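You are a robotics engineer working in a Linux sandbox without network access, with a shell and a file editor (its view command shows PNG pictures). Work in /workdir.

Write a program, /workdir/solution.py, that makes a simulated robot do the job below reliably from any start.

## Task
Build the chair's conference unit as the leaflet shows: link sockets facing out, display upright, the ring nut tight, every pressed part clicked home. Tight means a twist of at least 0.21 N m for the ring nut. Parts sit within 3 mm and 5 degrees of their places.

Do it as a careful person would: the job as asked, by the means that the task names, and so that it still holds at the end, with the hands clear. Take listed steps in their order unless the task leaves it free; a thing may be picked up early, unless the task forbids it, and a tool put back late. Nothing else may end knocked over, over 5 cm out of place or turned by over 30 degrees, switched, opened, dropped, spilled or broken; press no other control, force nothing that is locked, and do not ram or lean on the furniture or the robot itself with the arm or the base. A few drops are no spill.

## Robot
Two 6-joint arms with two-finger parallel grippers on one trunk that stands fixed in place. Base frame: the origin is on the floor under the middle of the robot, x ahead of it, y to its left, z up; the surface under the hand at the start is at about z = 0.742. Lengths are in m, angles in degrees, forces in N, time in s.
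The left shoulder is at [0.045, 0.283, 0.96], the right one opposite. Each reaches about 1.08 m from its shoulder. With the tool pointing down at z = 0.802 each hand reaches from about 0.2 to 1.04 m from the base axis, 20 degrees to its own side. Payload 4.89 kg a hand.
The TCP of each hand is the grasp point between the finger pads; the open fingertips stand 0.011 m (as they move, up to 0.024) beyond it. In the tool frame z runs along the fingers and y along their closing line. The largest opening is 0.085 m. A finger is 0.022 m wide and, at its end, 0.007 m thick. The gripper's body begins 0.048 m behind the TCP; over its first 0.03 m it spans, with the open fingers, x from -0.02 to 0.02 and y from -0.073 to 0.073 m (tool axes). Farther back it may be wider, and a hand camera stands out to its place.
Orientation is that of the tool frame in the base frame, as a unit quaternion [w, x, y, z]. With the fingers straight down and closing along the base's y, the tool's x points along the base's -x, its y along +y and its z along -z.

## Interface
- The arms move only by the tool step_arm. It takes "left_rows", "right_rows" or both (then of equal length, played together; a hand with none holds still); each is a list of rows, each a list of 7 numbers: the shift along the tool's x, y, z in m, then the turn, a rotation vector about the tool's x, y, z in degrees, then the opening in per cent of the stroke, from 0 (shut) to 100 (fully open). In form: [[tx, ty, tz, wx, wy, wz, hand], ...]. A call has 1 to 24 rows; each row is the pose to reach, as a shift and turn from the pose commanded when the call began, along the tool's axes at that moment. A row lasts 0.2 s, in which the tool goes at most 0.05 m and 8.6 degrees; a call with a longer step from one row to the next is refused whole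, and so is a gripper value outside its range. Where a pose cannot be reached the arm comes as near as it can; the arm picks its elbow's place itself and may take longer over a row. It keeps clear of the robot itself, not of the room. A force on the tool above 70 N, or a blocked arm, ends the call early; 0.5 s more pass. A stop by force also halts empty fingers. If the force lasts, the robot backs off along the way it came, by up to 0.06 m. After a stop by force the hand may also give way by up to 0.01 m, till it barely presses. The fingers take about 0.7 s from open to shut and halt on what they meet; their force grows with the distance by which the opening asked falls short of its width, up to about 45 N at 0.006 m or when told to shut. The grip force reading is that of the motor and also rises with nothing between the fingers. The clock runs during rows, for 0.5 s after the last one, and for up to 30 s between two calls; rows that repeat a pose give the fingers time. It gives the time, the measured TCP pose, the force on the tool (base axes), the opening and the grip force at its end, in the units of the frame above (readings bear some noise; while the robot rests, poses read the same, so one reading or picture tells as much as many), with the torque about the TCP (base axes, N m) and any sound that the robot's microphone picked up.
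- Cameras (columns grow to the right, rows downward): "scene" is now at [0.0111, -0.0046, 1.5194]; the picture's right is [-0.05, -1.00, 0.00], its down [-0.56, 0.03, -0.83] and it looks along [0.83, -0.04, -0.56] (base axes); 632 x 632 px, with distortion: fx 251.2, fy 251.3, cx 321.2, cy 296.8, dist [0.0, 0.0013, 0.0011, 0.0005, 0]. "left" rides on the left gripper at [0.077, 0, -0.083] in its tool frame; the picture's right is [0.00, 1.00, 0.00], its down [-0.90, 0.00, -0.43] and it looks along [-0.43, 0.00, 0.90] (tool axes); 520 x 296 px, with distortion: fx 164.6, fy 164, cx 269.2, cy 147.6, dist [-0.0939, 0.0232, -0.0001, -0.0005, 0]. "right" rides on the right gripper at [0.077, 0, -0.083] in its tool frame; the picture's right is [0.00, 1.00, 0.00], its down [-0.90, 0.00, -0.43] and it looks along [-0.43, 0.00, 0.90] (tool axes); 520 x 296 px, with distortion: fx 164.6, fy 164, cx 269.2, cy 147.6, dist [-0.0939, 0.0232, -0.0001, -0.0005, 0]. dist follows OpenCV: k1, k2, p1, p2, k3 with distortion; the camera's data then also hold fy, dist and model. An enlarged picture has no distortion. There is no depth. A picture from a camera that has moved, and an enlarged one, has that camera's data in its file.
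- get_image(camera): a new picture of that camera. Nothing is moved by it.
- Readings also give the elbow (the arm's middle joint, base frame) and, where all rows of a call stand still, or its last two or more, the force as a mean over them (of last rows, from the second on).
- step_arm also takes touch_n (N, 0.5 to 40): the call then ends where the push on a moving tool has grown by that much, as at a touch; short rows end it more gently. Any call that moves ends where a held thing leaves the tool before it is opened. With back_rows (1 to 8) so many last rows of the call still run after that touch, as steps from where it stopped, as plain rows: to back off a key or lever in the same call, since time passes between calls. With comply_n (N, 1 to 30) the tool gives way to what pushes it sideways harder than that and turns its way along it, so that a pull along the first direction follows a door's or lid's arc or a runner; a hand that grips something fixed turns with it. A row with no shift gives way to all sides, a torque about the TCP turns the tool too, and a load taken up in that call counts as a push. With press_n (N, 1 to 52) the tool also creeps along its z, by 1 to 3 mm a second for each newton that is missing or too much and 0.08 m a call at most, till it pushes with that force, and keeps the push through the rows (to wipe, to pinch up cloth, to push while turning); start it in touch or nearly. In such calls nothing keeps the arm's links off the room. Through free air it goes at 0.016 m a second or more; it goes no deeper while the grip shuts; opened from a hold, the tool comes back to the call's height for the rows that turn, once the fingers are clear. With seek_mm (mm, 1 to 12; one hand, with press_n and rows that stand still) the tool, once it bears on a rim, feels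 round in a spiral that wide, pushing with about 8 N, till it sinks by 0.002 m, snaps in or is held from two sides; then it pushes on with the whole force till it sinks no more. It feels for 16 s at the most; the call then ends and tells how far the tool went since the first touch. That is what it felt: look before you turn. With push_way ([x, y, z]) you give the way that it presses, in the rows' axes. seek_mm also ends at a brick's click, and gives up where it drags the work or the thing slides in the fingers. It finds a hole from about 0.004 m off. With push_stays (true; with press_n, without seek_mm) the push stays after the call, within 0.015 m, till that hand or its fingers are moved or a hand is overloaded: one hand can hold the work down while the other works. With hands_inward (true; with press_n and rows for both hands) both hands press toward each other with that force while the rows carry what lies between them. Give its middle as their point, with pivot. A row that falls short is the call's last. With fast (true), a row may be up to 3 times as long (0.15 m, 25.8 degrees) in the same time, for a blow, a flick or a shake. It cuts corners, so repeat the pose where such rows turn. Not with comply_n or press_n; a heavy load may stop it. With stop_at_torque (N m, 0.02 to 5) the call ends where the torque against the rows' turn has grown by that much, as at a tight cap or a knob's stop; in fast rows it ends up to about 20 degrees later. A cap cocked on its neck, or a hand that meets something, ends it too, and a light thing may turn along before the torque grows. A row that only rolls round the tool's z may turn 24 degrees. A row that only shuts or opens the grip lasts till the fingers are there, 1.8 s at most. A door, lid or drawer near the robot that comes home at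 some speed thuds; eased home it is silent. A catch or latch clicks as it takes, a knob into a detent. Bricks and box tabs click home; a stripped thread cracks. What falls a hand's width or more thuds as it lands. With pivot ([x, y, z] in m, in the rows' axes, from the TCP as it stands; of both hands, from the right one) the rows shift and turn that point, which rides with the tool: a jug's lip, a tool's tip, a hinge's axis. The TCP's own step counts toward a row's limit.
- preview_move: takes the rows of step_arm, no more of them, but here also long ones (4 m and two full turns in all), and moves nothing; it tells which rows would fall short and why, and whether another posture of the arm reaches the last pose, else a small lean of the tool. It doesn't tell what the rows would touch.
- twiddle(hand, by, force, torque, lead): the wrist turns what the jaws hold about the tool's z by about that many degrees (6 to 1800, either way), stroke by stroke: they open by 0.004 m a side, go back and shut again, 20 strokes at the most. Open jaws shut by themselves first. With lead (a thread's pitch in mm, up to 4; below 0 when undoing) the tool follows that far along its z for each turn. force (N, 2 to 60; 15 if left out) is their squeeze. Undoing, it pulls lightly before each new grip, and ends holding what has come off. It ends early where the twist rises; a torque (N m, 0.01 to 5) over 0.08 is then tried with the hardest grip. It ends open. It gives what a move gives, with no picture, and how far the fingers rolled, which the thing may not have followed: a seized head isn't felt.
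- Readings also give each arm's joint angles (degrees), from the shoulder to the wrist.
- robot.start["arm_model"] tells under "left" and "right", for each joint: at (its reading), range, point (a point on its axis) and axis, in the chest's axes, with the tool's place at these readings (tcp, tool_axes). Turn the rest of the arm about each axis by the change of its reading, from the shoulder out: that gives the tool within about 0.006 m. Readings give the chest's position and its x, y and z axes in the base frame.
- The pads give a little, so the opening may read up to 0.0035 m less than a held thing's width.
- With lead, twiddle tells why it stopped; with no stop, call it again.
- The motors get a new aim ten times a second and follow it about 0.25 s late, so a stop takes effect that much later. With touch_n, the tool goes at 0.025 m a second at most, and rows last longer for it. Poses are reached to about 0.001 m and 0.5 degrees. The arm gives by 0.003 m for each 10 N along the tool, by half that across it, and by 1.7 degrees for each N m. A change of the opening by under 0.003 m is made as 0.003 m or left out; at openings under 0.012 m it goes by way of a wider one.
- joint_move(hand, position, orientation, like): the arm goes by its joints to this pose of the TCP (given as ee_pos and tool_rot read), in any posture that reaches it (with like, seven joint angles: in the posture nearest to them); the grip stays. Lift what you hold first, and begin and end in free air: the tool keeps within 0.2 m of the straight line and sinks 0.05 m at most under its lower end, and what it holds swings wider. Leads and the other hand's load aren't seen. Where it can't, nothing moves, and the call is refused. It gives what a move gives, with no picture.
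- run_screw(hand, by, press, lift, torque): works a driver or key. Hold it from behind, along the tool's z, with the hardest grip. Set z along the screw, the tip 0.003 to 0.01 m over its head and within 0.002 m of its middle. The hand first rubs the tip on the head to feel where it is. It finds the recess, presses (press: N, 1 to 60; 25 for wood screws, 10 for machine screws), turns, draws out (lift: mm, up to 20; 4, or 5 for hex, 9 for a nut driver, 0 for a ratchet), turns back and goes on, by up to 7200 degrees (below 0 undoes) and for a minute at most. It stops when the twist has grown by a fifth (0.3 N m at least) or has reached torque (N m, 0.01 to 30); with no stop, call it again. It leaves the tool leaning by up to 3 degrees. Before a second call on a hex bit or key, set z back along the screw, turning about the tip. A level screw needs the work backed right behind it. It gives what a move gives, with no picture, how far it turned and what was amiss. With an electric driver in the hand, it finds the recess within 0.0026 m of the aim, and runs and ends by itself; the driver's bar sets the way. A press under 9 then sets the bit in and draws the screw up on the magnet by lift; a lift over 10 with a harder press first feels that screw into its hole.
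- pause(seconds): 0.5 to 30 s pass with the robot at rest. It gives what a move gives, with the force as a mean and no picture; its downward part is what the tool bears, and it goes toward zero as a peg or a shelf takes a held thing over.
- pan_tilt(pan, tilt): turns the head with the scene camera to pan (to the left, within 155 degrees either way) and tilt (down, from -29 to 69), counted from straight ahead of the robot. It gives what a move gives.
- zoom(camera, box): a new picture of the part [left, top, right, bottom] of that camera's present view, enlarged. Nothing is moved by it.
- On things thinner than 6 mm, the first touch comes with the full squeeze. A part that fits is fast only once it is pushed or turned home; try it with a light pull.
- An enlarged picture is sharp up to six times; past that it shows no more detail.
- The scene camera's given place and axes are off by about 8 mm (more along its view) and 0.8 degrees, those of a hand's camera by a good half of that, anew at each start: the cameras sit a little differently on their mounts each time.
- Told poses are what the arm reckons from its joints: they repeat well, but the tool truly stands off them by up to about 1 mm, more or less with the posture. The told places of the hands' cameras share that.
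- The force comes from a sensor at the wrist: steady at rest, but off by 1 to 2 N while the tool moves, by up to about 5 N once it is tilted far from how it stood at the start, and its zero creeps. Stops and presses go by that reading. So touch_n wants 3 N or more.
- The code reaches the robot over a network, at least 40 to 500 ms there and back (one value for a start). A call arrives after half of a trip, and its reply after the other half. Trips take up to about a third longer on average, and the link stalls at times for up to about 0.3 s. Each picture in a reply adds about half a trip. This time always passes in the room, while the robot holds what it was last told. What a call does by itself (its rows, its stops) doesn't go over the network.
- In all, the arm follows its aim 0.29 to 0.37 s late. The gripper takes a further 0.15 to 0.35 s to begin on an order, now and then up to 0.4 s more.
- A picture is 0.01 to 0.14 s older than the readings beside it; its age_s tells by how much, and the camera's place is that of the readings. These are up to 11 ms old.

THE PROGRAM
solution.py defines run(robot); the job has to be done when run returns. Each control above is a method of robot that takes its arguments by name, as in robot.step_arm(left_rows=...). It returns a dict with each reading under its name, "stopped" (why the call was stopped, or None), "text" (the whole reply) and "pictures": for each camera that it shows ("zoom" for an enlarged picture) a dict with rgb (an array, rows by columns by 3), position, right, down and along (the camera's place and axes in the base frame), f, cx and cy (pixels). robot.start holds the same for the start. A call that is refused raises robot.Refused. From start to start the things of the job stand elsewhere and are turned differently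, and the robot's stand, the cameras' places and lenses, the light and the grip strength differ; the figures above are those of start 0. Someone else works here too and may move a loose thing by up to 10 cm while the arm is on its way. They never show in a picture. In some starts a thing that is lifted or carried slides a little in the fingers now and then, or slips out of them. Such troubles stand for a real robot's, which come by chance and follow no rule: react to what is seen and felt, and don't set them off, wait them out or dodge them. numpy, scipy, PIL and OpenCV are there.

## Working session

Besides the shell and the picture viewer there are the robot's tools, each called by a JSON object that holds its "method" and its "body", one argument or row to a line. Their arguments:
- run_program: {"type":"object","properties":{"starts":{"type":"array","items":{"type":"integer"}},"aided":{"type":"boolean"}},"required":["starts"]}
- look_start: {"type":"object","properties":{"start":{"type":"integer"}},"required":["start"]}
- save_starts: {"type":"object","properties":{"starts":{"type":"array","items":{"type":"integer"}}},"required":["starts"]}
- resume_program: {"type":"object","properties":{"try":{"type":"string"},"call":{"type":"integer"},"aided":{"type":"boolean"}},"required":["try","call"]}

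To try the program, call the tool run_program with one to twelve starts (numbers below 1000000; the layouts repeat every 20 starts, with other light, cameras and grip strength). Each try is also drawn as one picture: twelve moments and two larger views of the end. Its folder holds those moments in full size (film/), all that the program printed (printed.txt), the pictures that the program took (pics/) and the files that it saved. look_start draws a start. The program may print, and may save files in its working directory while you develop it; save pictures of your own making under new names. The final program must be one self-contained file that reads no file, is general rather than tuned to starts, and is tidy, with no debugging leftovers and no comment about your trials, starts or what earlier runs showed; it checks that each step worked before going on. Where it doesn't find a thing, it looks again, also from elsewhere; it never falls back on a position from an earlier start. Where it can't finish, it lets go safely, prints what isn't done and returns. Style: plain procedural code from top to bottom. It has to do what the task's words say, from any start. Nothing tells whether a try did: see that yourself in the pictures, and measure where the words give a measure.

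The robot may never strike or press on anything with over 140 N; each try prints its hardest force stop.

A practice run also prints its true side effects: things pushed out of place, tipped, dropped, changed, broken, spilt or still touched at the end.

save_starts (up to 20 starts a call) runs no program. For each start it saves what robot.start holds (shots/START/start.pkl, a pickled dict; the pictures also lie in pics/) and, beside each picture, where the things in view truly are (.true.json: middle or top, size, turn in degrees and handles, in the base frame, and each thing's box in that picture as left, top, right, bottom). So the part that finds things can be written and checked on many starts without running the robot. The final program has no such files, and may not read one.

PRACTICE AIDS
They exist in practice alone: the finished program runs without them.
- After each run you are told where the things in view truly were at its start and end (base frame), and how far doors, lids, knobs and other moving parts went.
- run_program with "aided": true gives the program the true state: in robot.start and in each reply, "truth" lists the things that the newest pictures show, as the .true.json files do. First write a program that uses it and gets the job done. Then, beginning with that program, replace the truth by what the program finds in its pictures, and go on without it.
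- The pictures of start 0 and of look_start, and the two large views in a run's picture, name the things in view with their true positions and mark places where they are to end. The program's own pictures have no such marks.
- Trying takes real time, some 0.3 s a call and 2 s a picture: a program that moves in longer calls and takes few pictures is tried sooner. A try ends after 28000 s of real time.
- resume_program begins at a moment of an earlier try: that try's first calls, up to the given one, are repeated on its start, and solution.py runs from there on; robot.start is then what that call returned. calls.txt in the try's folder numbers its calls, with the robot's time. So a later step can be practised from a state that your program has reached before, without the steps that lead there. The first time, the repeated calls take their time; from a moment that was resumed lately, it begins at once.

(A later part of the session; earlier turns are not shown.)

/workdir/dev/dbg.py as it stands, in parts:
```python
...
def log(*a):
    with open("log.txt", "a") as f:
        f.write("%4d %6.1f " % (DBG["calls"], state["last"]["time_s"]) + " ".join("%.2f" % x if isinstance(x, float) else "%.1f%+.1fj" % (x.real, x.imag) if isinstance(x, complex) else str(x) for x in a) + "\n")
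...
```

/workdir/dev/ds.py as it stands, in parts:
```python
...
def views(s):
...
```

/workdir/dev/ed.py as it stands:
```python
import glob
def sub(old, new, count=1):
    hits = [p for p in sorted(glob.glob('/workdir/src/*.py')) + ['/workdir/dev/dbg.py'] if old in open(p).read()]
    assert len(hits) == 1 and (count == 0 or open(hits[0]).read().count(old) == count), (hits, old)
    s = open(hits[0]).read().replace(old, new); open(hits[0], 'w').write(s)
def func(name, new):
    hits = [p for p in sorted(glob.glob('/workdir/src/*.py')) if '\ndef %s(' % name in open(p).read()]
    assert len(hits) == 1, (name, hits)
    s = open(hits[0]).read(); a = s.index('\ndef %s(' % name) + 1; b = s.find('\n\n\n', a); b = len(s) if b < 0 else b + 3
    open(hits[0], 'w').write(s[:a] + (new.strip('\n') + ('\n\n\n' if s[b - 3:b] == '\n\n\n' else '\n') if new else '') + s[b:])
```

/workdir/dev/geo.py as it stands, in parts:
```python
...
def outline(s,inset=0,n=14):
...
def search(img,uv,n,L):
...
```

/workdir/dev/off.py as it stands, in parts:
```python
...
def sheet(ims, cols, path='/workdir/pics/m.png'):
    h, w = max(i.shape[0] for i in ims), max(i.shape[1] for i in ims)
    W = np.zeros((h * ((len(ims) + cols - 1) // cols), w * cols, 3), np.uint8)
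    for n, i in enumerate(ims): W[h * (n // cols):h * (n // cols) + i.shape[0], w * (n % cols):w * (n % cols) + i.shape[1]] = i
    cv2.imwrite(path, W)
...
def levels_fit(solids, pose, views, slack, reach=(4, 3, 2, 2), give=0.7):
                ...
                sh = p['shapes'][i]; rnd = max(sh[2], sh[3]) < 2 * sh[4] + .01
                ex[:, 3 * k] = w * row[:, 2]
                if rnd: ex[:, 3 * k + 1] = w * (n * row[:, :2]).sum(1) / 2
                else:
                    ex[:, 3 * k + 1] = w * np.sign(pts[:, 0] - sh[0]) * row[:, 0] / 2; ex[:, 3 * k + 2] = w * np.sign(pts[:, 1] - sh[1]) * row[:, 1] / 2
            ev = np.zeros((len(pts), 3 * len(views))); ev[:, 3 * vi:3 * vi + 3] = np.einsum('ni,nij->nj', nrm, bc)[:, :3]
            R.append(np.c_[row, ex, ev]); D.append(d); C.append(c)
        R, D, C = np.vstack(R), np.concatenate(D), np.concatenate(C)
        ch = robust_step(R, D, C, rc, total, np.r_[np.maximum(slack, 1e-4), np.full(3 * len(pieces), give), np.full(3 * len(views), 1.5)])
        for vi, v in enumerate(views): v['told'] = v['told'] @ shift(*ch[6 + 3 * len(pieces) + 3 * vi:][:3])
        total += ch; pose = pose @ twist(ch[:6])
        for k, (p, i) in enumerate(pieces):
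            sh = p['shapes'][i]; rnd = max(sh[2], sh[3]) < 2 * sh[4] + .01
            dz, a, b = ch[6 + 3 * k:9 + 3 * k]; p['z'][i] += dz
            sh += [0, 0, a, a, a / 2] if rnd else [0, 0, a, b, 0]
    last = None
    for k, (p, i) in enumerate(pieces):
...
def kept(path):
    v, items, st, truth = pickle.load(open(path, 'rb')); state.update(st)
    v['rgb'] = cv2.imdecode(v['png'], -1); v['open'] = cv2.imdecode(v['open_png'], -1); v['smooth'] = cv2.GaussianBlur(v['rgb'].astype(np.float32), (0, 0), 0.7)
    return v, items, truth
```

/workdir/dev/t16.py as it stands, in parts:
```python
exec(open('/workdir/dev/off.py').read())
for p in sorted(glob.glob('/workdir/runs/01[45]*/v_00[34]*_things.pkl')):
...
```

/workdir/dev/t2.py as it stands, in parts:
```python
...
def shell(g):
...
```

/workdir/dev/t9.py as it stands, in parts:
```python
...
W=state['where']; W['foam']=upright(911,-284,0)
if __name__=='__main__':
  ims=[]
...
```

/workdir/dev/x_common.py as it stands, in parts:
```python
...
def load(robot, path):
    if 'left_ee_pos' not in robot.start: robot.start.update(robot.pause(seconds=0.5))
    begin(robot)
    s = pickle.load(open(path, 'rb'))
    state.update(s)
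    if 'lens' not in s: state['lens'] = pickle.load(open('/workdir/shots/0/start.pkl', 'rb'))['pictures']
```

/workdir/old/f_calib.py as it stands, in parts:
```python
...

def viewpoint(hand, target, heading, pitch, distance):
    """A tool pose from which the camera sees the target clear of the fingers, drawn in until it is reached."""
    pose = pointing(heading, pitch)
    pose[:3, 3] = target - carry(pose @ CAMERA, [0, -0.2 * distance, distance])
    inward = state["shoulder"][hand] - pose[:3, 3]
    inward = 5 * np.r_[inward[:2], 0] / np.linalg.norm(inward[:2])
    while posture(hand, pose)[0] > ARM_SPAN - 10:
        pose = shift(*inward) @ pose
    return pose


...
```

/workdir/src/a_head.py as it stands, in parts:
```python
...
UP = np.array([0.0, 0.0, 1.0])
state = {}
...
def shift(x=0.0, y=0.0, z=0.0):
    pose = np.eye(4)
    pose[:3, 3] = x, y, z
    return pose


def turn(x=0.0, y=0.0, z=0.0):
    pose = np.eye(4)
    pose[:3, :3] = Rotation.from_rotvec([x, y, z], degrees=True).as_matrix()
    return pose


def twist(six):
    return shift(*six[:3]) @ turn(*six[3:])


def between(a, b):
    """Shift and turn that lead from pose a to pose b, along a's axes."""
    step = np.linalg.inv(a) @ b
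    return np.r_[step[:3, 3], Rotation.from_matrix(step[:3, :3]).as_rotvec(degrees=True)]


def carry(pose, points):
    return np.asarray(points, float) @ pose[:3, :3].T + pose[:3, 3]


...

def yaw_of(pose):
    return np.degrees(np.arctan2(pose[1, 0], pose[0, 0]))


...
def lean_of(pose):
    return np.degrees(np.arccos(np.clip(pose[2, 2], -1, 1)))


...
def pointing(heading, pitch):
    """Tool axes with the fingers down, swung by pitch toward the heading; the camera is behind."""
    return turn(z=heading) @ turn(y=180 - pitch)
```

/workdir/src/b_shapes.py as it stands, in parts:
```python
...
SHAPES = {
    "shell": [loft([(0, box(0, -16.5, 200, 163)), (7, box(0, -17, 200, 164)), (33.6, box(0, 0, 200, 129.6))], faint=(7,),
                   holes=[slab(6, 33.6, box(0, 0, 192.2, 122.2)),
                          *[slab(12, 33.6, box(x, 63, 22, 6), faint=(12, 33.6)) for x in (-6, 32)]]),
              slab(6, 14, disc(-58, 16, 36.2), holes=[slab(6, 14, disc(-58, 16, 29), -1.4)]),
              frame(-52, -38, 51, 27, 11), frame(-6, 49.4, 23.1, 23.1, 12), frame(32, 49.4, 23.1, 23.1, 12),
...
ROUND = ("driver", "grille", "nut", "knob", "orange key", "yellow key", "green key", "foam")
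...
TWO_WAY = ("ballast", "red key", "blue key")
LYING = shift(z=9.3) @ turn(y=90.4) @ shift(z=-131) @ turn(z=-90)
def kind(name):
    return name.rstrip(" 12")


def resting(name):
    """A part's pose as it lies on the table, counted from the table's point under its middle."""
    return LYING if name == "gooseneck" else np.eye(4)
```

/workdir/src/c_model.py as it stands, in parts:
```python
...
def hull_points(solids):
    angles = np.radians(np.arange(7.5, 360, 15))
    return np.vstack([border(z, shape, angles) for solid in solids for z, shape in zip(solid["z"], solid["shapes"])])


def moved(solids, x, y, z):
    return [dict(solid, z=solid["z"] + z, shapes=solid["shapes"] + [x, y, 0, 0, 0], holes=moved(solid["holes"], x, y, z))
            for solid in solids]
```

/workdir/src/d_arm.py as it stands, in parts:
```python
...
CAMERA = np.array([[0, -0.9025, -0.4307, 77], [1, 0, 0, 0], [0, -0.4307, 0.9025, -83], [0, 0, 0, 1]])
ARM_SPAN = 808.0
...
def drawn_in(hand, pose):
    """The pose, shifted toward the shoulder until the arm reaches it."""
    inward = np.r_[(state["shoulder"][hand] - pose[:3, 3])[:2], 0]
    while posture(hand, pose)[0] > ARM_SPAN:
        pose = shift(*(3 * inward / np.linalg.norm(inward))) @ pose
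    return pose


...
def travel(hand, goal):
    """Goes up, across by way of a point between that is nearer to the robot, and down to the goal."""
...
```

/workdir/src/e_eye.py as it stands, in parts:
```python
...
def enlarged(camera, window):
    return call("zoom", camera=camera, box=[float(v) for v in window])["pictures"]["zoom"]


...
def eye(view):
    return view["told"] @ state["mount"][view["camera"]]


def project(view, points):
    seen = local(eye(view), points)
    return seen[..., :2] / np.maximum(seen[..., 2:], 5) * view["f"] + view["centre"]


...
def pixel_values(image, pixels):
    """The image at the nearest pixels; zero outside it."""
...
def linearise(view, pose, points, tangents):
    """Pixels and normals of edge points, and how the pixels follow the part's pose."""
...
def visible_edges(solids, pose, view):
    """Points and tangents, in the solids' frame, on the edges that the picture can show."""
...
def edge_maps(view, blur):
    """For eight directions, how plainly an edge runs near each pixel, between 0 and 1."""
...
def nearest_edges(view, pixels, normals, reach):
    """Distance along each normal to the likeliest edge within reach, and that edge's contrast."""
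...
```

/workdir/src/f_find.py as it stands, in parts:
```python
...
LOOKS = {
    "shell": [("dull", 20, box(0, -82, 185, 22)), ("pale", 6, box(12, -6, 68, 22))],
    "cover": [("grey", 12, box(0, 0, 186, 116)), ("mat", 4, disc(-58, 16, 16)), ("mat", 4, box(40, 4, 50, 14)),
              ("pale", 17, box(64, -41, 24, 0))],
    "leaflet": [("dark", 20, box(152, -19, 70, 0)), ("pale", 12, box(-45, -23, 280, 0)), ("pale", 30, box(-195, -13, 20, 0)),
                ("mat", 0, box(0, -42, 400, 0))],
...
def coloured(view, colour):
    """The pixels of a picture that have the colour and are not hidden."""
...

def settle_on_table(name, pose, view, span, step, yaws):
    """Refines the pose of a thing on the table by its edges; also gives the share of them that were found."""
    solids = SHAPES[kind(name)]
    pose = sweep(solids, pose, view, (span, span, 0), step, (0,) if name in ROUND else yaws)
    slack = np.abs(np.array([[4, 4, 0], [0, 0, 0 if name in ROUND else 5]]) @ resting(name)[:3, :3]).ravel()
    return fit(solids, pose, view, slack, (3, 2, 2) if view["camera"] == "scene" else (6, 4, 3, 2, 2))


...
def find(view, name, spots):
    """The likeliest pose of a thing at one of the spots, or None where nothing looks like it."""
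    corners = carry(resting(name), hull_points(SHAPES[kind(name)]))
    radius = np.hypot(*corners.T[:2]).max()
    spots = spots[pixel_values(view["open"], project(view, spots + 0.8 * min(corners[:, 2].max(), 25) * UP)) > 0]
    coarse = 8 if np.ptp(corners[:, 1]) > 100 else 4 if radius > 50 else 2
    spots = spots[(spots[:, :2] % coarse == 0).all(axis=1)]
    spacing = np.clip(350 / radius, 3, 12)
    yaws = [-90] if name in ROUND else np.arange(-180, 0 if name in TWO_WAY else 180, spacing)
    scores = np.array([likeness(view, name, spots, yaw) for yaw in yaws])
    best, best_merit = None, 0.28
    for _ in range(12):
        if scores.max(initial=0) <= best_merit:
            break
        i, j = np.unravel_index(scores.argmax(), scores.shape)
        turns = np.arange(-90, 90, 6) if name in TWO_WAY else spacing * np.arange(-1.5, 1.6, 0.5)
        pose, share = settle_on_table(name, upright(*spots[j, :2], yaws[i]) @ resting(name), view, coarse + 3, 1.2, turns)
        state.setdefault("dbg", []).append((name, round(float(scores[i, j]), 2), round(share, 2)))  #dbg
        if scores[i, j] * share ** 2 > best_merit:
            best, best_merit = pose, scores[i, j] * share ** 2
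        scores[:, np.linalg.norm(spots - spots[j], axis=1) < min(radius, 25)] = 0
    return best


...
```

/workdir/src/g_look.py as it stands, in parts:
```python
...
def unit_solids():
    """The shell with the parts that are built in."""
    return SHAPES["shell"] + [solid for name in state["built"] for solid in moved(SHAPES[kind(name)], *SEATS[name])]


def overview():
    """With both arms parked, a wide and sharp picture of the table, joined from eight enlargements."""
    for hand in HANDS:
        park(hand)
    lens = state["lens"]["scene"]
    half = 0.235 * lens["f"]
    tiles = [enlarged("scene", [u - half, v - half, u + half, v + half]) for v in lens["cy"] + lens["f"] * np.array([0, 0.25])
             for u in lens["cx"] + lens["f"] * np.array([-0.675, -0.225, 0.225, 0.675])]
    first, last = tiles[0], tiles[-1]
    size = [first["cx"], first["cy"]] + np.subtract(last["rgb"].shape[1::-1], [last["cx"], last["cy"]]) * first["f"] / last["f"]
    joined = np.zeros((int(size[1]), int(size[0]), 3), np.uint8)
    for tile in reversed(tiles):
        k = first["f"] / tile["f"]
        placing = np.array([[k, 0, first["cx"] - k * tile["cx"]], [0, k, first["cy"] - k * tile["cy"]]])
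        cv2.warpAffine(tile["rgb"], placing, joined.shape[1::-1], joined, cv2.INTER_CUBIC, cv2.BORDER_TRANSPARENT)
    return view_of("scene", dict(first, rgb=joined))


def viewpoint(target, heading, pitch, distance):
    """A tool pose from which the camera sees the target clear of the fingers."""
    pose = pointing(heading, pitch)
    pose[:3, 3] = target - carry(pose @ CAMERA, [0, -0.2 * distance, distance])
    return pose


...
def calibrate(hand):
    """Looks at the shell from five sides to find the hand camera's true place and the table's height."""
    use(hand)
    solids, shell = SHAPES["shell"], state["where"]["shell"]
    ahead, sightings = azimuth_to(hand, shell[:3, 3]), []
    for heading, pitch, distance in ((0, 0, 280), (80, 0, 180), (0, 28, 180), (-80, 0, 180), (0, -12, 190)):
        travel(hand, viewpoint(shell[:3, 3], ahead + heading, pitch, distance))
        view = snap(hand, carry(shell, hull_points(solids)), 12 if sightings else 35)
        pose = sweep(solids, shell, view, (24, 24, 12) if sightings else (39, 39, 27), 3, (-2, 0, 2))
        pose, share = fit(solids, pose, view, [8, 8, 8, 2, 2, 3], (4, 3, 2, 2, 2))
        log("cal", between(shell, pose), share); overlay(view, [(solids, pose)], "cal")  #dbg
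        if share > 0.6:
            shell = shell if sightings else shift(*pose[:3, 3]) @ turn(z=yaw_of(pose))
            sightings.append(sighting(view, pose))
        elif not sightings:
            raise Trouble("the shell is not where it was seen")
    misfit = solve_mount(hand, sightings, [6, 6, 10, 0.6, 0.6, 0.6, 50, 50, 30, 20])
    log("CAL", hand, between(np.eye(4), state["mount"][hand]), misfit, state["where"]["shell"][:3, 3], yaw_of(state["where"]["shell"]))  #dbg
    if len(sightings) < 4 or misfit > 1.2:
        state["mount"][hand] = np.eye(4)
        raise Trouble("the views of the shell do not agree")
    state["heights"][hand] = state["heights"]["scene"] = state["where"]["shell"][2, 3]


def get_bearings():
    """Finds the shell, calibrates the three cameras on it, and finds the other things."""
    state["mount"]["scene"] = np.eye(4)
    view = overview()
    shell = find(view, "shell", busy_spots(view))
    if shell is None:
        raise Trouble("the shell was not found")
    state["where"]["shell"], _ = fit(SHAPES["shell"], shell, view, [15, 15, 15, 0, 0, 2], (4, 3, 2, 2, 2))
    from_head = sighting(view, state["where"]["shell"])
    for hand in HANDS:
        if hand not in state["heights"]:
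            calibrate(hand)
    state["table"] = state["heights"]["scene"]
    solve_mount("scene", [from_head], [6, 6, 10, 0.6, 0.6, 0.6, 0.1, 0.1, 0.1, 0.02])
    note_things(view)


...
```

View /workdir/pics/m.png

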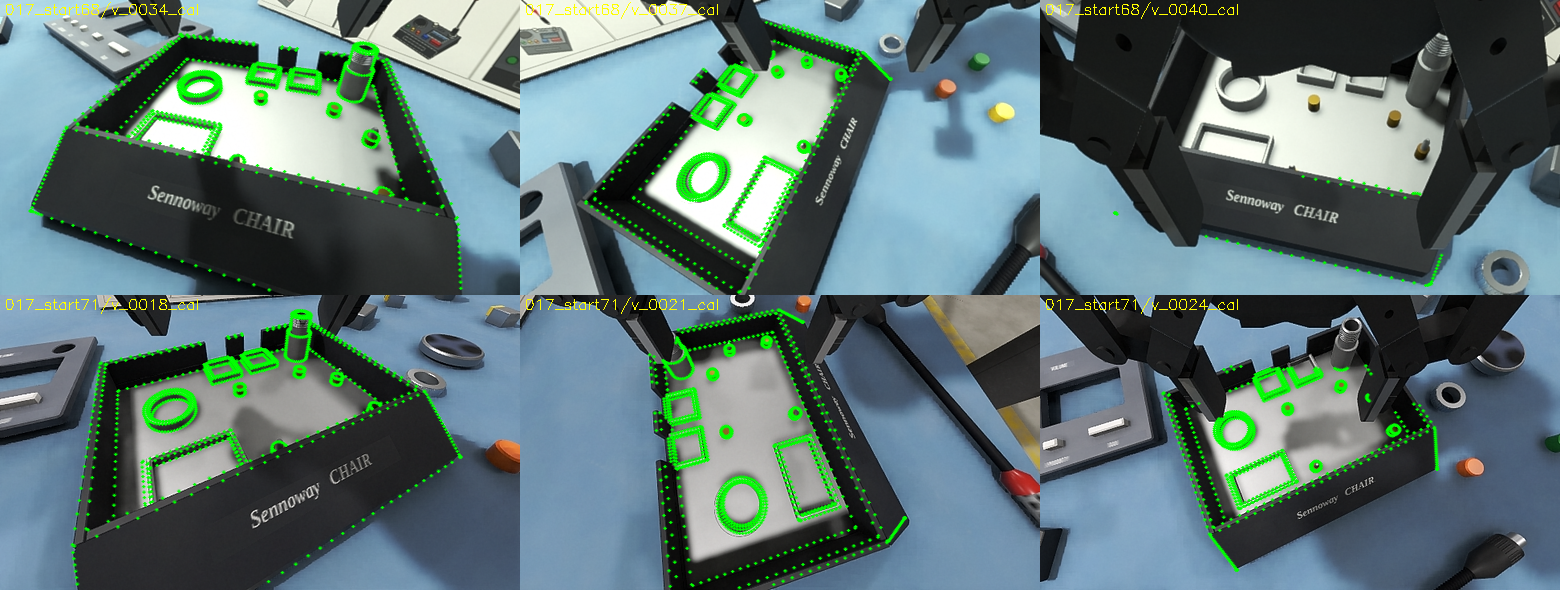

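```bash
cd /workdir && grep " SLIP" runs/017*/log.txt | sed 's/stopped.*measured one//'; grep -A3 " SLIP" runs/017_start71/log.txt | grep -o "('knob[^)]*)"; cat runs/017*/log.txt | awk '/TAKE/{n=$0; sub(/.*TAKE /,"",n); sub(/ (left|right).*/,"",n); sub(/ [12]$/,"",n)} / seen \[/{s=$0; sub(/^[^]]*] /,"",s); a[n]=a[n] " " substr(s,2,3)} / in hand \[/{s=$0; sub(/^[^]]*] /,"",s); b[n]=b[n] " " substr(s,2,3)} /SEATED/{s=$0; sub(/^[^]]*] /,"",s); c[n]=c[n] " " substr(s,2,3)} END{for(k in a) print k ":" a[k] " |" b[k] " |" c[k]}' | sort; python3 - <<'EOF'
import pickle,glob,re,numpy as np,collections
v,i,s,t=pickle.load(open('/workdir/runs/015_start41/v_0068_things.pkl','rb'))
print([x for x in t if 'driver' in x['name']], [x['name'] for x in t][17:])
S=collections.defaultdict(list)
for p in glob.glob('/workdir/runs/017*/log.txt'):
    for l in open(p):
        m=re.search(r'SEATED (.*?) \[([^\]]*)\]',l)
        if m: S[m[1]].append(np.array(m[2].split(),float))
for k,v in S.items(): v=np.array(v); print(k,'xy',np.abs(v[:,:2]).max(),'z',v[:,2].min(),v[:,2].max(),'tilt',np.abs(v[:,3:]).max())
EOF
```

```text
runs/017_start62/log.txt: 219  395.5 SLIP [831.   -9.9 845.7]  0.00
runs/017_start62/log.txt: 459  860.1 SLIP [ 744.2 -247.9  780.4]  22.40
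runs/017_start71/log.txt: 347  630.4 SLIP [876.2  66.9 848.3]  0.00
runs/017_start72/log.txt:  89  208.5 SLIP [977.1 -83.4 849.8]  26.00
runs/017_start72/log.txt: 580 1246.1 SLIP [ 856.5 -341.7  779.9]  23.20
runs/017_start72/log.txt: 581 1247.5 SLIP [ 856.5 -341.6  817.5]  22.50
('knob', [0.723, -0.201, 0.752], [0.739, 0.765], 54.0)
ballast: .84 .85 .91 .80 .84 .87 .82 .81 .55 .56 .77 | .94 .94 .86 .85 .86 .82 .89 .59 .73 | .87 .51 .67 .79 .55 .45 .62 .53 .41
blue key: .00 .88 .00 .87 .92 .88 .89 .93 | .91 .98 .90 .89 .82 .89 .00 .92 | .98 .89 .99 .82 .86 .86 .99 .82
board: .92 .90 .90 .92 .91 .94 .91 .93 .90 | .90 .87 .89 .90 .85 .85 .92 .88 .88 | .94 .88 .93 .90 .85 .89 .92 .92 .89
cover: .95 .86 .97 .91 .95 .97 .94 .95 .88 | .93 .88 .95 .89 .92 .95 .94 .97 .93 | .97 .95 .94 .93 .94 .94 .97 .95 .89
display: .96 .85 .94 .86 .98 .86 .80 .97 .96 | .84 .78 .91 .75 .84 .94 .90 .93 .74 | .93 .85 .91 .93 .89 .92 .91 .95 .90
driver: .67 .47 .63 .57 .71 .48 .50 .59 .81 .71 .63 | .76 .63 .61 .85 .71 .62 .73 .84 .68 | .86 .79 .83 .92 .88 .79 .88 .95 .77
foam: .96 .96 .97 .99 .99 .96 .97 .96 .96 | .65 .53 .76 .53 .63 .55 .65 .77 .66 | .97 .00 .00 .00 .00 .99 .00 .96
gooseneck: .91 .84 .96 .90 .89 .87 .91 .92 | .83 .72 .87 .68 .83 .85 .71 .85 | .51 .50 .59 .56 .66 .55 .53 .63
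green key: .88 .80 .81 .88 .84 .91 .88 .83 | .92 .73 .94 .93 .79 .93 .76 .85 | .96 .99 .86 .96 .97 .97 .94 .88
grille: .91 .89 .92 .87 .87 .85 .84 .90 .88 | .76 .94 .91 .81 .80 .84 .82 .77 .82 | .90 .91 .92 .93 .90 .86 .96 .88 .94
knob: .74 .76 .86 .81 .73 .84 .77 .52 .57 .60 .65 .72 | .00 .86 .96 .96 .90 .88 .35 .67 .38 .49 .42 .40 .85 .71 | .86 .71 .94 .90 .86 .86 .84 .79
nut: .73 .85 .84 .76 .79 .73 .71 .83 .82 .74 | .74 .63 .74 .79 .70 .69 .73 .80 .68 | .82 .76 .79 .82 .75 .81 .76 .72 .73
orange key: .93 .87 .88 .88 .90 .90 .90 .87 | .96 .71 .87 .89 .87 .94 .76 .65 | .93 .88 .00 .87 .96 .91 .88 .96
red key: .79 .80 .95 .75 .79 .74 .93 .77 | .94 .80 .93 .91 .94 .99 .96 .94 | .78 .81 .89 .85 .82 .74 .78 .87
socket: .84 .80 .91 .92 .85 .85 .81 .80 .86 .78 .80 .88 .82 .80 .90 .80 .88 .89 .85 .78 | .91 .98 .79 .85 .66 .87 .94 .88 .86 .90 .93 .85 .50 .87 .87 .89 .85 .85 | .89 .91 .79 .88 .86 .94 .86 .91 .88 .86 .88 .85 .85 .89 .86 .94 .85 .85
yellow key: .88 .81 .84 .83 .88 .83 .88 .84 | .00 .90 .96 .85 .97 .87 .82 .84 | .96 .96 .88 .96 .96 .91 .90 .94
[{'name': 'loudspeaker driver', 'centre': [0.91, -0.303, 0.76], 'size': [0.044, 0.044, 0.03], 'yaw': -155.0, 'tilt': 66, 'foot_top_z': [0.726, 0.794]}] []
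driver xy 0.69 z 1.04 1.77 tilt 0.31
ballast xy 1.13 z -1.11 0.2 tilt 1.32
socket 1 xy 0.6 z 0.09 1.27 tilt 1.2
socket 2 xy 0.66 z 0.58 1.19 tilt 0.99
board xy 0.91 z -0.38 0.31 tilt 0.55
display xy 0.69 z -0.04 0.42 tilt 0.69
cover xy 0.75 z -0.28 0.19 tilt 0.31
grille xy 0.3 z 0.6 2.41 tilt 0.23
nut xy 0.63 z 3.79 5.12 tilt 1.55
knob xy 0.56 z -0.02 0.96 tilt 0.74
red key xy 0.63 z -0.92 1.14 tilt 0.47
blue key xy 0.5 z -0.66 0.1 tilt 0.69
orange key xy 0.53 z 0.14 2.05 tilt 0.55
yellow key xy 0.55 z 0.59 1.65 tilt 0.74
green key xy 0.51 z -0.16 1.77 tilt 0.58
gooseneck xy 0.68 z -0.79 0.48 tilt 0.88
foam xy 0.65 z -1.14 0.51 tilt 0.73
```

```bash
cd /workdir && cat > dev/crop.py <<'EOF'
# crop.py cols size files: crops round the item; green = edge found, red = not
exec(open('/workdir/dev/off.py').read())
def cropped(view, solids, pose, size, label='', marks=True, gamma=0.7):
    px = project(view, carry(pose, hull_points(solids))); c = (px.min(0) + px.max(0)) / 2; h = np.ptp(px, axis=0).max() * 0.7; k = size / 2 / h
    sg = -1 if view['camera'] != 'scene' else 1
    M = np.array([[sg * k, 0, size / 2 - sg * k * c[0]], [0, sg * k, size / 2 - sg * k * c[1]]])
    im = cv2.warpAffine((255 * (view['rgb'][:, :, ::-1] / 255.) ** gamma).astype(np.uint8), M, (size, size), flags=cv2.INTER_CUBIC)
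    pts, tan = visible_edges(solids, pose, view)
    if marks and len(pts) > 2:
        pix, nrm, _ = linearise(view, pose, pts, tan); d, cc = nearest_edges(view, pix, nrm, 2)
        for p, ok in zip(pix @ M[:, :2].T + M[:, 2], (np.abs(d) < 1.2) & (cc > 0)): cv2.circle(im, (int(p[0] * 16), int(p[1] * 16)), 14, (0, 255, 0) if ok else (0, 0, 255), -1, cv2.LINE_AA, 4)
    cv2.putText(im, label, (3, 12), 0, 0.42, (0, 255, 255), 1); return im
if __name__ == '__main__' and sys.argv[0].endswith('crop.py'):
    ims = []
    for path in sys.argv[3:]:
        view, items, truth = kept(path); ims.append(cropped(view, *items[0], int(sys.argv[2]), path.split('start')[-1][:-4]))
    sheet(ims, int(sys.argv[1]))
EOF
python3 dev/crop.py 4 350 runs/017_start{62,69,61,72}/v_004*takedriver.pkl runs/017_start{62,64}/v_*handdriver.pkl runs/017_start{62,65}/v_*handfoam.pkl
```

```text
Traceback (most recent call last):
  File "/workdir/dev/crop.py", line 16, in <module>
    view, items, truth = kept(path); ims.append(cropped(view, *items[0], int(sys.argv[2]), path.split('start')[-1][:-4]))
                         ~~~~^^^^^^
  File "<string>", line 73, in kept
FileNotFoundError: [Errno 2] No such file or directory: 'runs/017_start62/v_004*takedriver.pkl'
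```

View /workdir/pics/m.png

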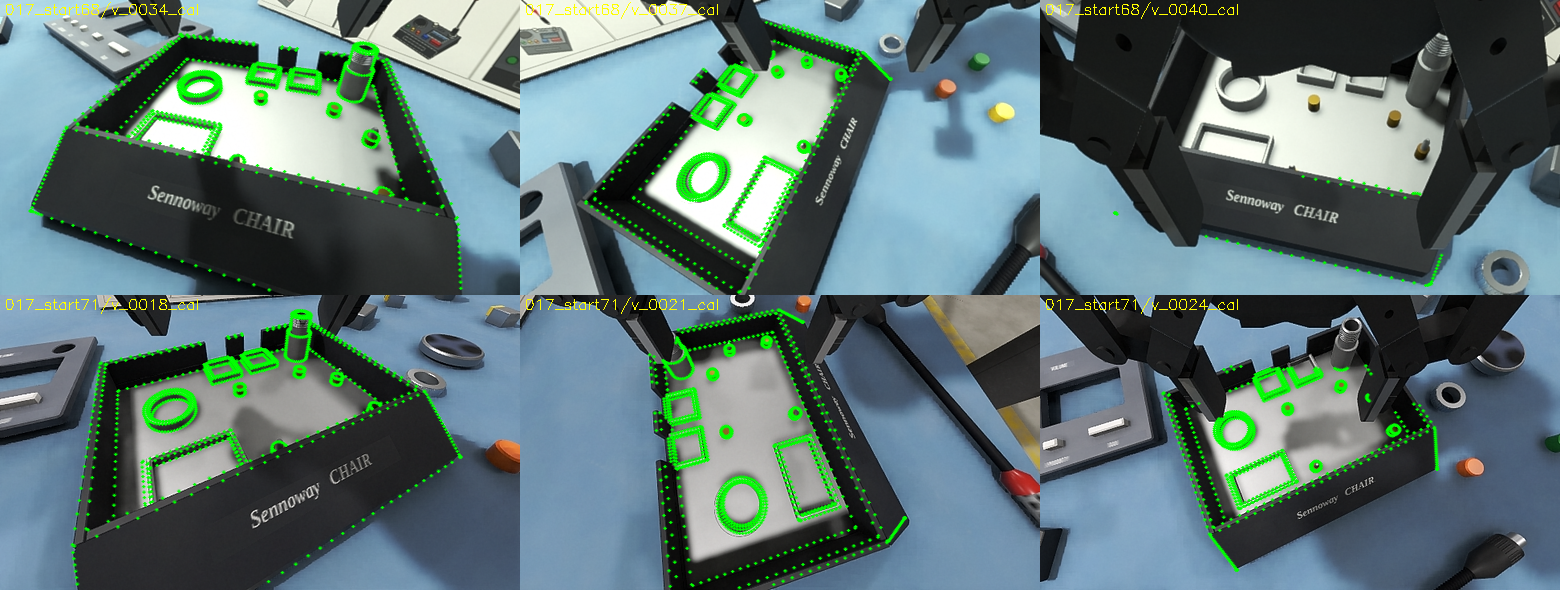

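```bash
cd /workdir && python3 dev/crop.py 4 350 runs/017_start{62,65,61,72}/v_*takedriver.pkl runs/017_start{62,64}/v_*handdriver.pkl runs/017_start{62,65}/v_*handfoam.pkl && echo ok
```

```text
ok
```

View /workdir/pics/m.png

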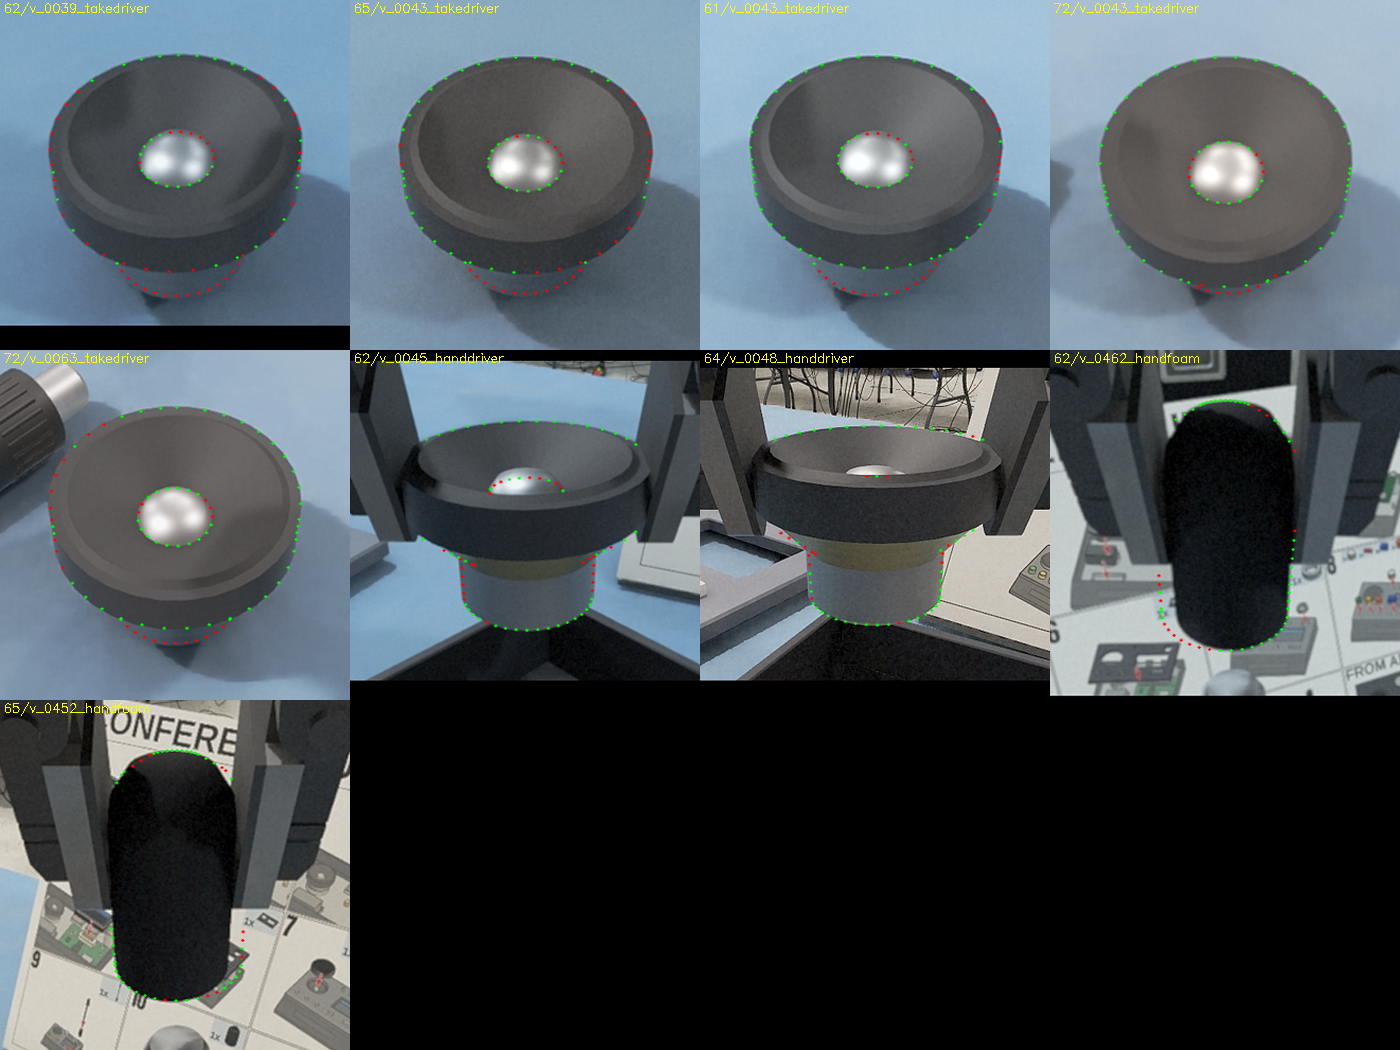

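```bash
cd /workdir && cp -r src old/src_017 && cat > /tmp/e.py <<'EOF'
exec(open('/workdir/dev/ed.py').read())
# ---- fitting: several views, less memory
func('sweep','''
def edge_scores(solids, pose, view, grid, step):
    """How well the solids' edges match those in the picture, for each shift of the grid."""
    points, tangents = visible_edges(solids, pose, view)
    if len(points) < 12:
        return np.zeros(len(grid))
    keep = np.linspace(0, len(points) - 1, min(len(points), 250)).astype(int)
    _, normals, follow = linearise(view, pose, points[keep], tangents[keep])
    maps = edge_maps(view, 0.6 * step * np.median(np.linalg.norm(follow[:, :, :3], axis=(1, 2))) / 1.4)
    bins = np.rint(np.arctan2(normals[:, 1], normals[:, 0]) * 8 / np.pi).astype(int) % 8
    scores = []
    for shifts in np.array_split(grid, len(grid) // 500 + 1):
        pixels = np.rint(project(view, carry(pose, points[keep]) + shifts[:, None])).astype(int)
        u, v = np.clip(pixels[..., 0], 0, maps.shape[1] - 1), np.clip(pixels[..., 1], 0, maps.shape[0] - 1)
        scores.append((maps[v, u, bins] * (u == pixels[..., 0]) * (v == pixels[..., 1])).mean(axis=1))
    return np.concatenate(scores)


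def sweep(solids, pose, views, spans, step, yaws=(0,)):
    """Tries a grid of shifts, and turns about the vertical; gives the pose whose edges match best."""
    axes = [np.arange(-(span // step), span // step + 1) * step for span in spans]
    grid = np.stack(np.meshgrid(*axes), axis=-1).reshape(-1, 3)
    middle = carry(pose, middle_of(solids))
    best = (0.0, pose)
    for yaw in yaws:
        spun = shift(*middle) @ turn(z=yaw) @ shift(*-middle) @ pose
        scores = sum(edge_scores(solids, spun, view, grid, step) for view in views)
        if scores.max() > best[0]:
            best = (scores.max(), shift(*grid[scores.argmax()]) @ spun)
    return best[1]
''')
func('fit','''
def edge_misfits(view, pose, points, tangents, reach):
    """For each edge point: how it follows the pose across its edge, how far off that edge is found, and its contrast."""
    pixels, normals, follow = linearise(view, pose, points, tangents)
    return np.column_stack([np.einsum("ni,nij->nj", normals, follow), *nearest_edges(view, pixels, normals, reach)])


def fit(solids, pose, views, slack, reaches=(6, 4, 3, 2, 2)):
    """Refines a pose until the solids' edges lie on those in the pictures.

    slack tells how far the pose may be expected to shift along, and turn about, the base's axes; reaches how many
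    pixels far each round seeks. Gives the pose and the share of the edges that were found.
    """
    start = pose
    stiffness = np.kron(np.eye(2), pose[:3, :3]) / np.maximum(slack, 1e-3)[:, None]
    prior = stiffness.T @ stiffness
    shown = [(view, *visible_edges(solids, pose, view)) for view in views]
    shown = [entry for entry in shown if len(entry[1]) >= 12]
    if not shown:
        return pose, 0.0
    for reach in reaches:
        table = np.vstack([edge_misfits(view, pose, points, tangents, reach) for view, points, tangents in shown])
        rows, distances, contrasts, change = table[:, :6], table[:, 6], table[:, 7], np.zeros(6)
        for _ in range(6):
            weights = 0.2 * np.minimum(1, contrasts / 15) ** 2 / (1 + ((distances - rows @ change) / (0.3 * reach)) ** 2)
            change = np.linalg.solve(rows.T @ (rows * weights[:, None]) + prior,
                                     rows.T @ (weights * distances) - prior @ between(start, pose))
        pose = pose @ twist(change)
    return pose, float(np.mean((np.abs(distances - rows @ change) < 1.2) & (contrasts > 0)))
''')
func('robust_step','')
import re
for p in glob.glob('/workdir/src/[f-j]_*.py'):
    s=open(p).read()
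    s=re.sub(r', view, (\[|\(|slack|np\.multiply)', r', [view], \1', s)
    open(p,'w').write(s)
sub('''def moved(solids, x, y, z):''','''def middle_of(solids):
    points = hull_points(solids)
    return (points.min(axis=0) + points.max(axis=0)) / 2


def grounded(name, pose):
    """The pose, raised or lowered until the part rests on the table."""
    points = np.vstack([hull_points(SHAPES[kind(name)]), np.zeros(3)])
    return shift(z=state["table"] - carry(pose, points)[:, 2].min()) @ pose


def laid_at(name, pose, place):
    """The pose, shifted so that the part rests on the table with its middle over the place."""
    return grounded(name, shift(*(place[:2] - carry(pose, middle_of(SHAPES[kind(name)]))[:2])) @ pose)


def moved(solids, x, y, z):''')
sub('''    return LYING if name == "gooseneck" else np.eye(4)
''','''    return LYING if name == "gooseneck" else np.eye(4)


def tumbles(name):
    """The other ways in which a part can come to lie when it falls."""
    if name in ("board", "cover", "gooseneck"):
        return []
    sides = [turn(x=65 if name == "driver" else 90), turn(y=90), turn(x=-90), turn(y=-90)]
    return sides[:1 if name in ROUND else 2 if name in TWO_WAY else 4] + [turn(x=180)] * (name not in ("ballast", "nut"))


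def fallen(name, pose):
    return name != "gooseneck" and lean_of(pose) > 15
''')
# ---- arm
func('posture','''
def wrist_joints(hand, pose):
    """The places of the three wrist joints, from the tool back, with the tool at that pose."""
    side = 1 if hand == "left" else -1
    wrist = carry(pose, [0, 0, -242])
    x, y, _ = wrist - state["shoulder"][hand]
    azimuth = np.arctan2(y, x) + side * np.arcsin(min(1, 134 / np.hypot(x, y)))
    leftward = np.array([-np.sin(azimuth), np.cos(azimuth), 0])
    bend = wrist - 100 * unit_vector(np.cross(pose[:3, 2], leftward))
    return wrist, bend, bend + 134 * side * leftward


def posture(hand, pose):
    """Distance from shoulder to wrist, and the last joint's angle, with the tool at that pose."""
    wrist, bend, forearm_end = wrist_joints(hand, pose)
    x, y, _ = (wrist - bend) @ pose[:3, :3]
    return np.linalg.norm(forearm_end - state["shoulder"][hand]), np.degrees(np.arctan2(y, -x))
''')
sub('''def yaw_of(pose):''','''def unit_vector(vector):
    return vector / np.linalg.norm(vector)


def yaw_of(pose):''')
sub('shift(*(3 * inward / np.linalg.norm(inward)))','shift(*(3 * unit_vector(inward)))')
# ---- finding
func('settle_on_table','''
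def settle_on_table(name, pose, views, span, step, yaws):
    """Refines the pose of a thing on the table by its edges; also gives the share of them that were found."""
    solids, turns = SHAPES[kind(name)], name not in ROUND or abs(pose[2, 2]) < 0.9
    pose = sweep(solids, pose, views, (span, span, 0), step, yaws if turns else (0,))
    return fit(solids, pose, views, [4, 4, 0, 0, 0, 5 * turns], (3, 2, 2) if views[0]["camera"] == "scene" else (6, 4, 3, 2, 2))
''')
sub('@ resting(name), view, coarse + 3','@ resting(name), [view], coarse + 3')
func('busy_spots','''
def mat_area(view):
    """The pixels within the mat's outline."""
    outlines, _ = cv2.findContours(cv2.erode(coloured(view, "mat"), np.ones((3, 3))), cv2.RETR_EXTERNAL, cv2.CHAIN_APPROX_SIMPLE)
    area = np.zeros_like(view["open"])
    if outlines:
        cv2.fillConvexPoly(area, cv2.convexHull(max(outlines, key=cv2.contourArea)), 1)
    return area


def busy_spots(view):
    """Points of the table, 2 mm apart, that lie within the mat's outline and do not show the bare mat."""
    busy = mat_area(view)
    spots = np.stack(np.meshgrid(np.arange(300, 1300, 2), np.arange(-900, 1000, 2), state["table"]), axis=-1).reshape(-1, 3)
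    spots = spots[pixel_values(busy, project(view, spots + 40 * UP)) > 0]
    busy &= cv2.dilate(cv2.erode(view["open"] - coloured(view, "mat"), np.ones((2, 2))), np.ones((17, 17)))
    return spots[pixel_values(busy, project(view, spots + 10 * UP)) > 0]


def strays(view, name):
    """Places on the mat where the open part of a picture shows something of the part's size and colours, likeliest first."""
    foreign = mat_area(view) & cv2.erode(view["open"], np.ones((7, 7))) & (1 - coloured(view, "mat"))
    count, labels, sizes, centres = cv2.connectedComponentsWithStats(cv2.morphologyEx(foreign, cv2.MORPH_OPEN, np.ones((3, 3))))
    alike = np.max([coloured(view, colour) for colour, _, _ in LOOKS[kind(name)]], axis=0)
    girth, camera, found = np.prod(np.ptp(hull_points(SHAPES[kind(name)]), axis=0)) ** (1 / 3), eye(view), []
    for k in range(1, count):
        ray = camera[:3, :3] @ np.r_[(centres[k] - view["centre"]) / view["f"], 1]
        distance = (state["table"] + 10 - camera[2, 3]) / ray[2]
        ratio = np.sqrt(sizes[k, cv2.CC_STAT_AREA]) * distance / view["f"] / girth
        found.append(((0.3 + alike[labels == k].mean()) * min(ratio, 1 / ratio) ** 2, camera[:3, 3] + distance * ray))
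    log("strays", sorted([(round(float(score), 2), place.round().tolist()) for score, place in found if score > 0.05])[::-1][:6])  #dbg
    return [place for score, place in sorted(found, key=lambda entry: -entry[0]) if score > 0.12]
''')
# ---- looking
sub('''    tiles = [enlarged("scene", [u - half, v - half, u + half, v + half]) for v in lens["cy"] + lens["f"] * np.array([0, 0.25])
             for u in lens["cx"] + lens["f"] * np.array([-0.675, -0.225, 0.225, 0.675])]
''','''    tiles = [enlarged("scene", [u - half, v - half, u + half, v + half]) for v in lens["cy"] + lens["f"] * np.array([0, 0.25])
             for u in lens["cx"] + lens["f"] * np.array([-0.675, -0.225, 0.225, 0.675])]
    log("lens", lens["f"], lens["cx"], lens["cy"], lens["rgb"].shape)  #dbg
''')
func('viewpoint','''
def viewpoint(hand, target, heading, pitch, distance):
    """A tool pose from which the camera sees the target clear of the fingers; it leans farther where the reach needs that."""
    for lean in np.arange(pitch, 46, 3):
        pose = pointing(heading, lean)
        pose[:3, 3] = target - carry(pose @ CAMERA, [0, -0.2 * distance, distance])
        if posture(hand, pose)[0] < ARM_SPAN + 15:
            break
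    return drawn_in(hand, pose)
''')
sub('travel(hand, viewpoint(shell[:3, 3], ahead','travel(hand, viewpoint(hand, shell[:3, 3], ahead')
sub('''def overview():''','''def scenery(but):
    """The solids and the pose of the unit and of each loose thing but one."""
    return [(unit_solids() if name == "shell" else SHAPES[kind(name)], pose) for name, pose in state["where"].items() if name != but]


def overview():''')
EOF
python3 /tmp/e.py; python3 - <<'EOF'
import json,glob
for p in sorted(glob.glob('/workdir/runs/01[237]*/pics/000_scene.json')):
    j=json.load(open(p)); k=json.load(open(p.replace('scene','left'))); print(p[23:25],*[round(j[x]) for x in ('f','cx','cy')],round(k['f']),end=' | ')
EOF
```

```text
20 277 321 297 165 | 21 263 321 297 165 | 22 261 321 297 165 | 23 298 321 297 165 | 24 338 321 297 165 | 25 290 321 297 165 | 26 268 321 297 165 | 27 340 321 297 165 | 28 265 321 297 165 | 29 279 321 297 165 | 30 264 321 297 165 | 31 292 321 297 165 | 32 323 321 297 165 | 33 298 321 297 165 | 34 324 321 297 165 | 35 344 321 297 165 | 36 286 321 297 165 | 37 319 321 297 165 | 38 304 321 297 165 | 39 308 321 297 165 | 61 310 321 297 165 | 62 320 321 297 165 | 64 268 321 297 165 | 65 328 321 297 165 | 66 279 321 297 165 | 68 321 321 297 165 | 69 257 321 297 165 | 71 303 321 297 165 | 72 276 321 297 165 | 75 334 321 297 165 | 76 349 321 297 165 | 78 271 321 297 165 | 
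```

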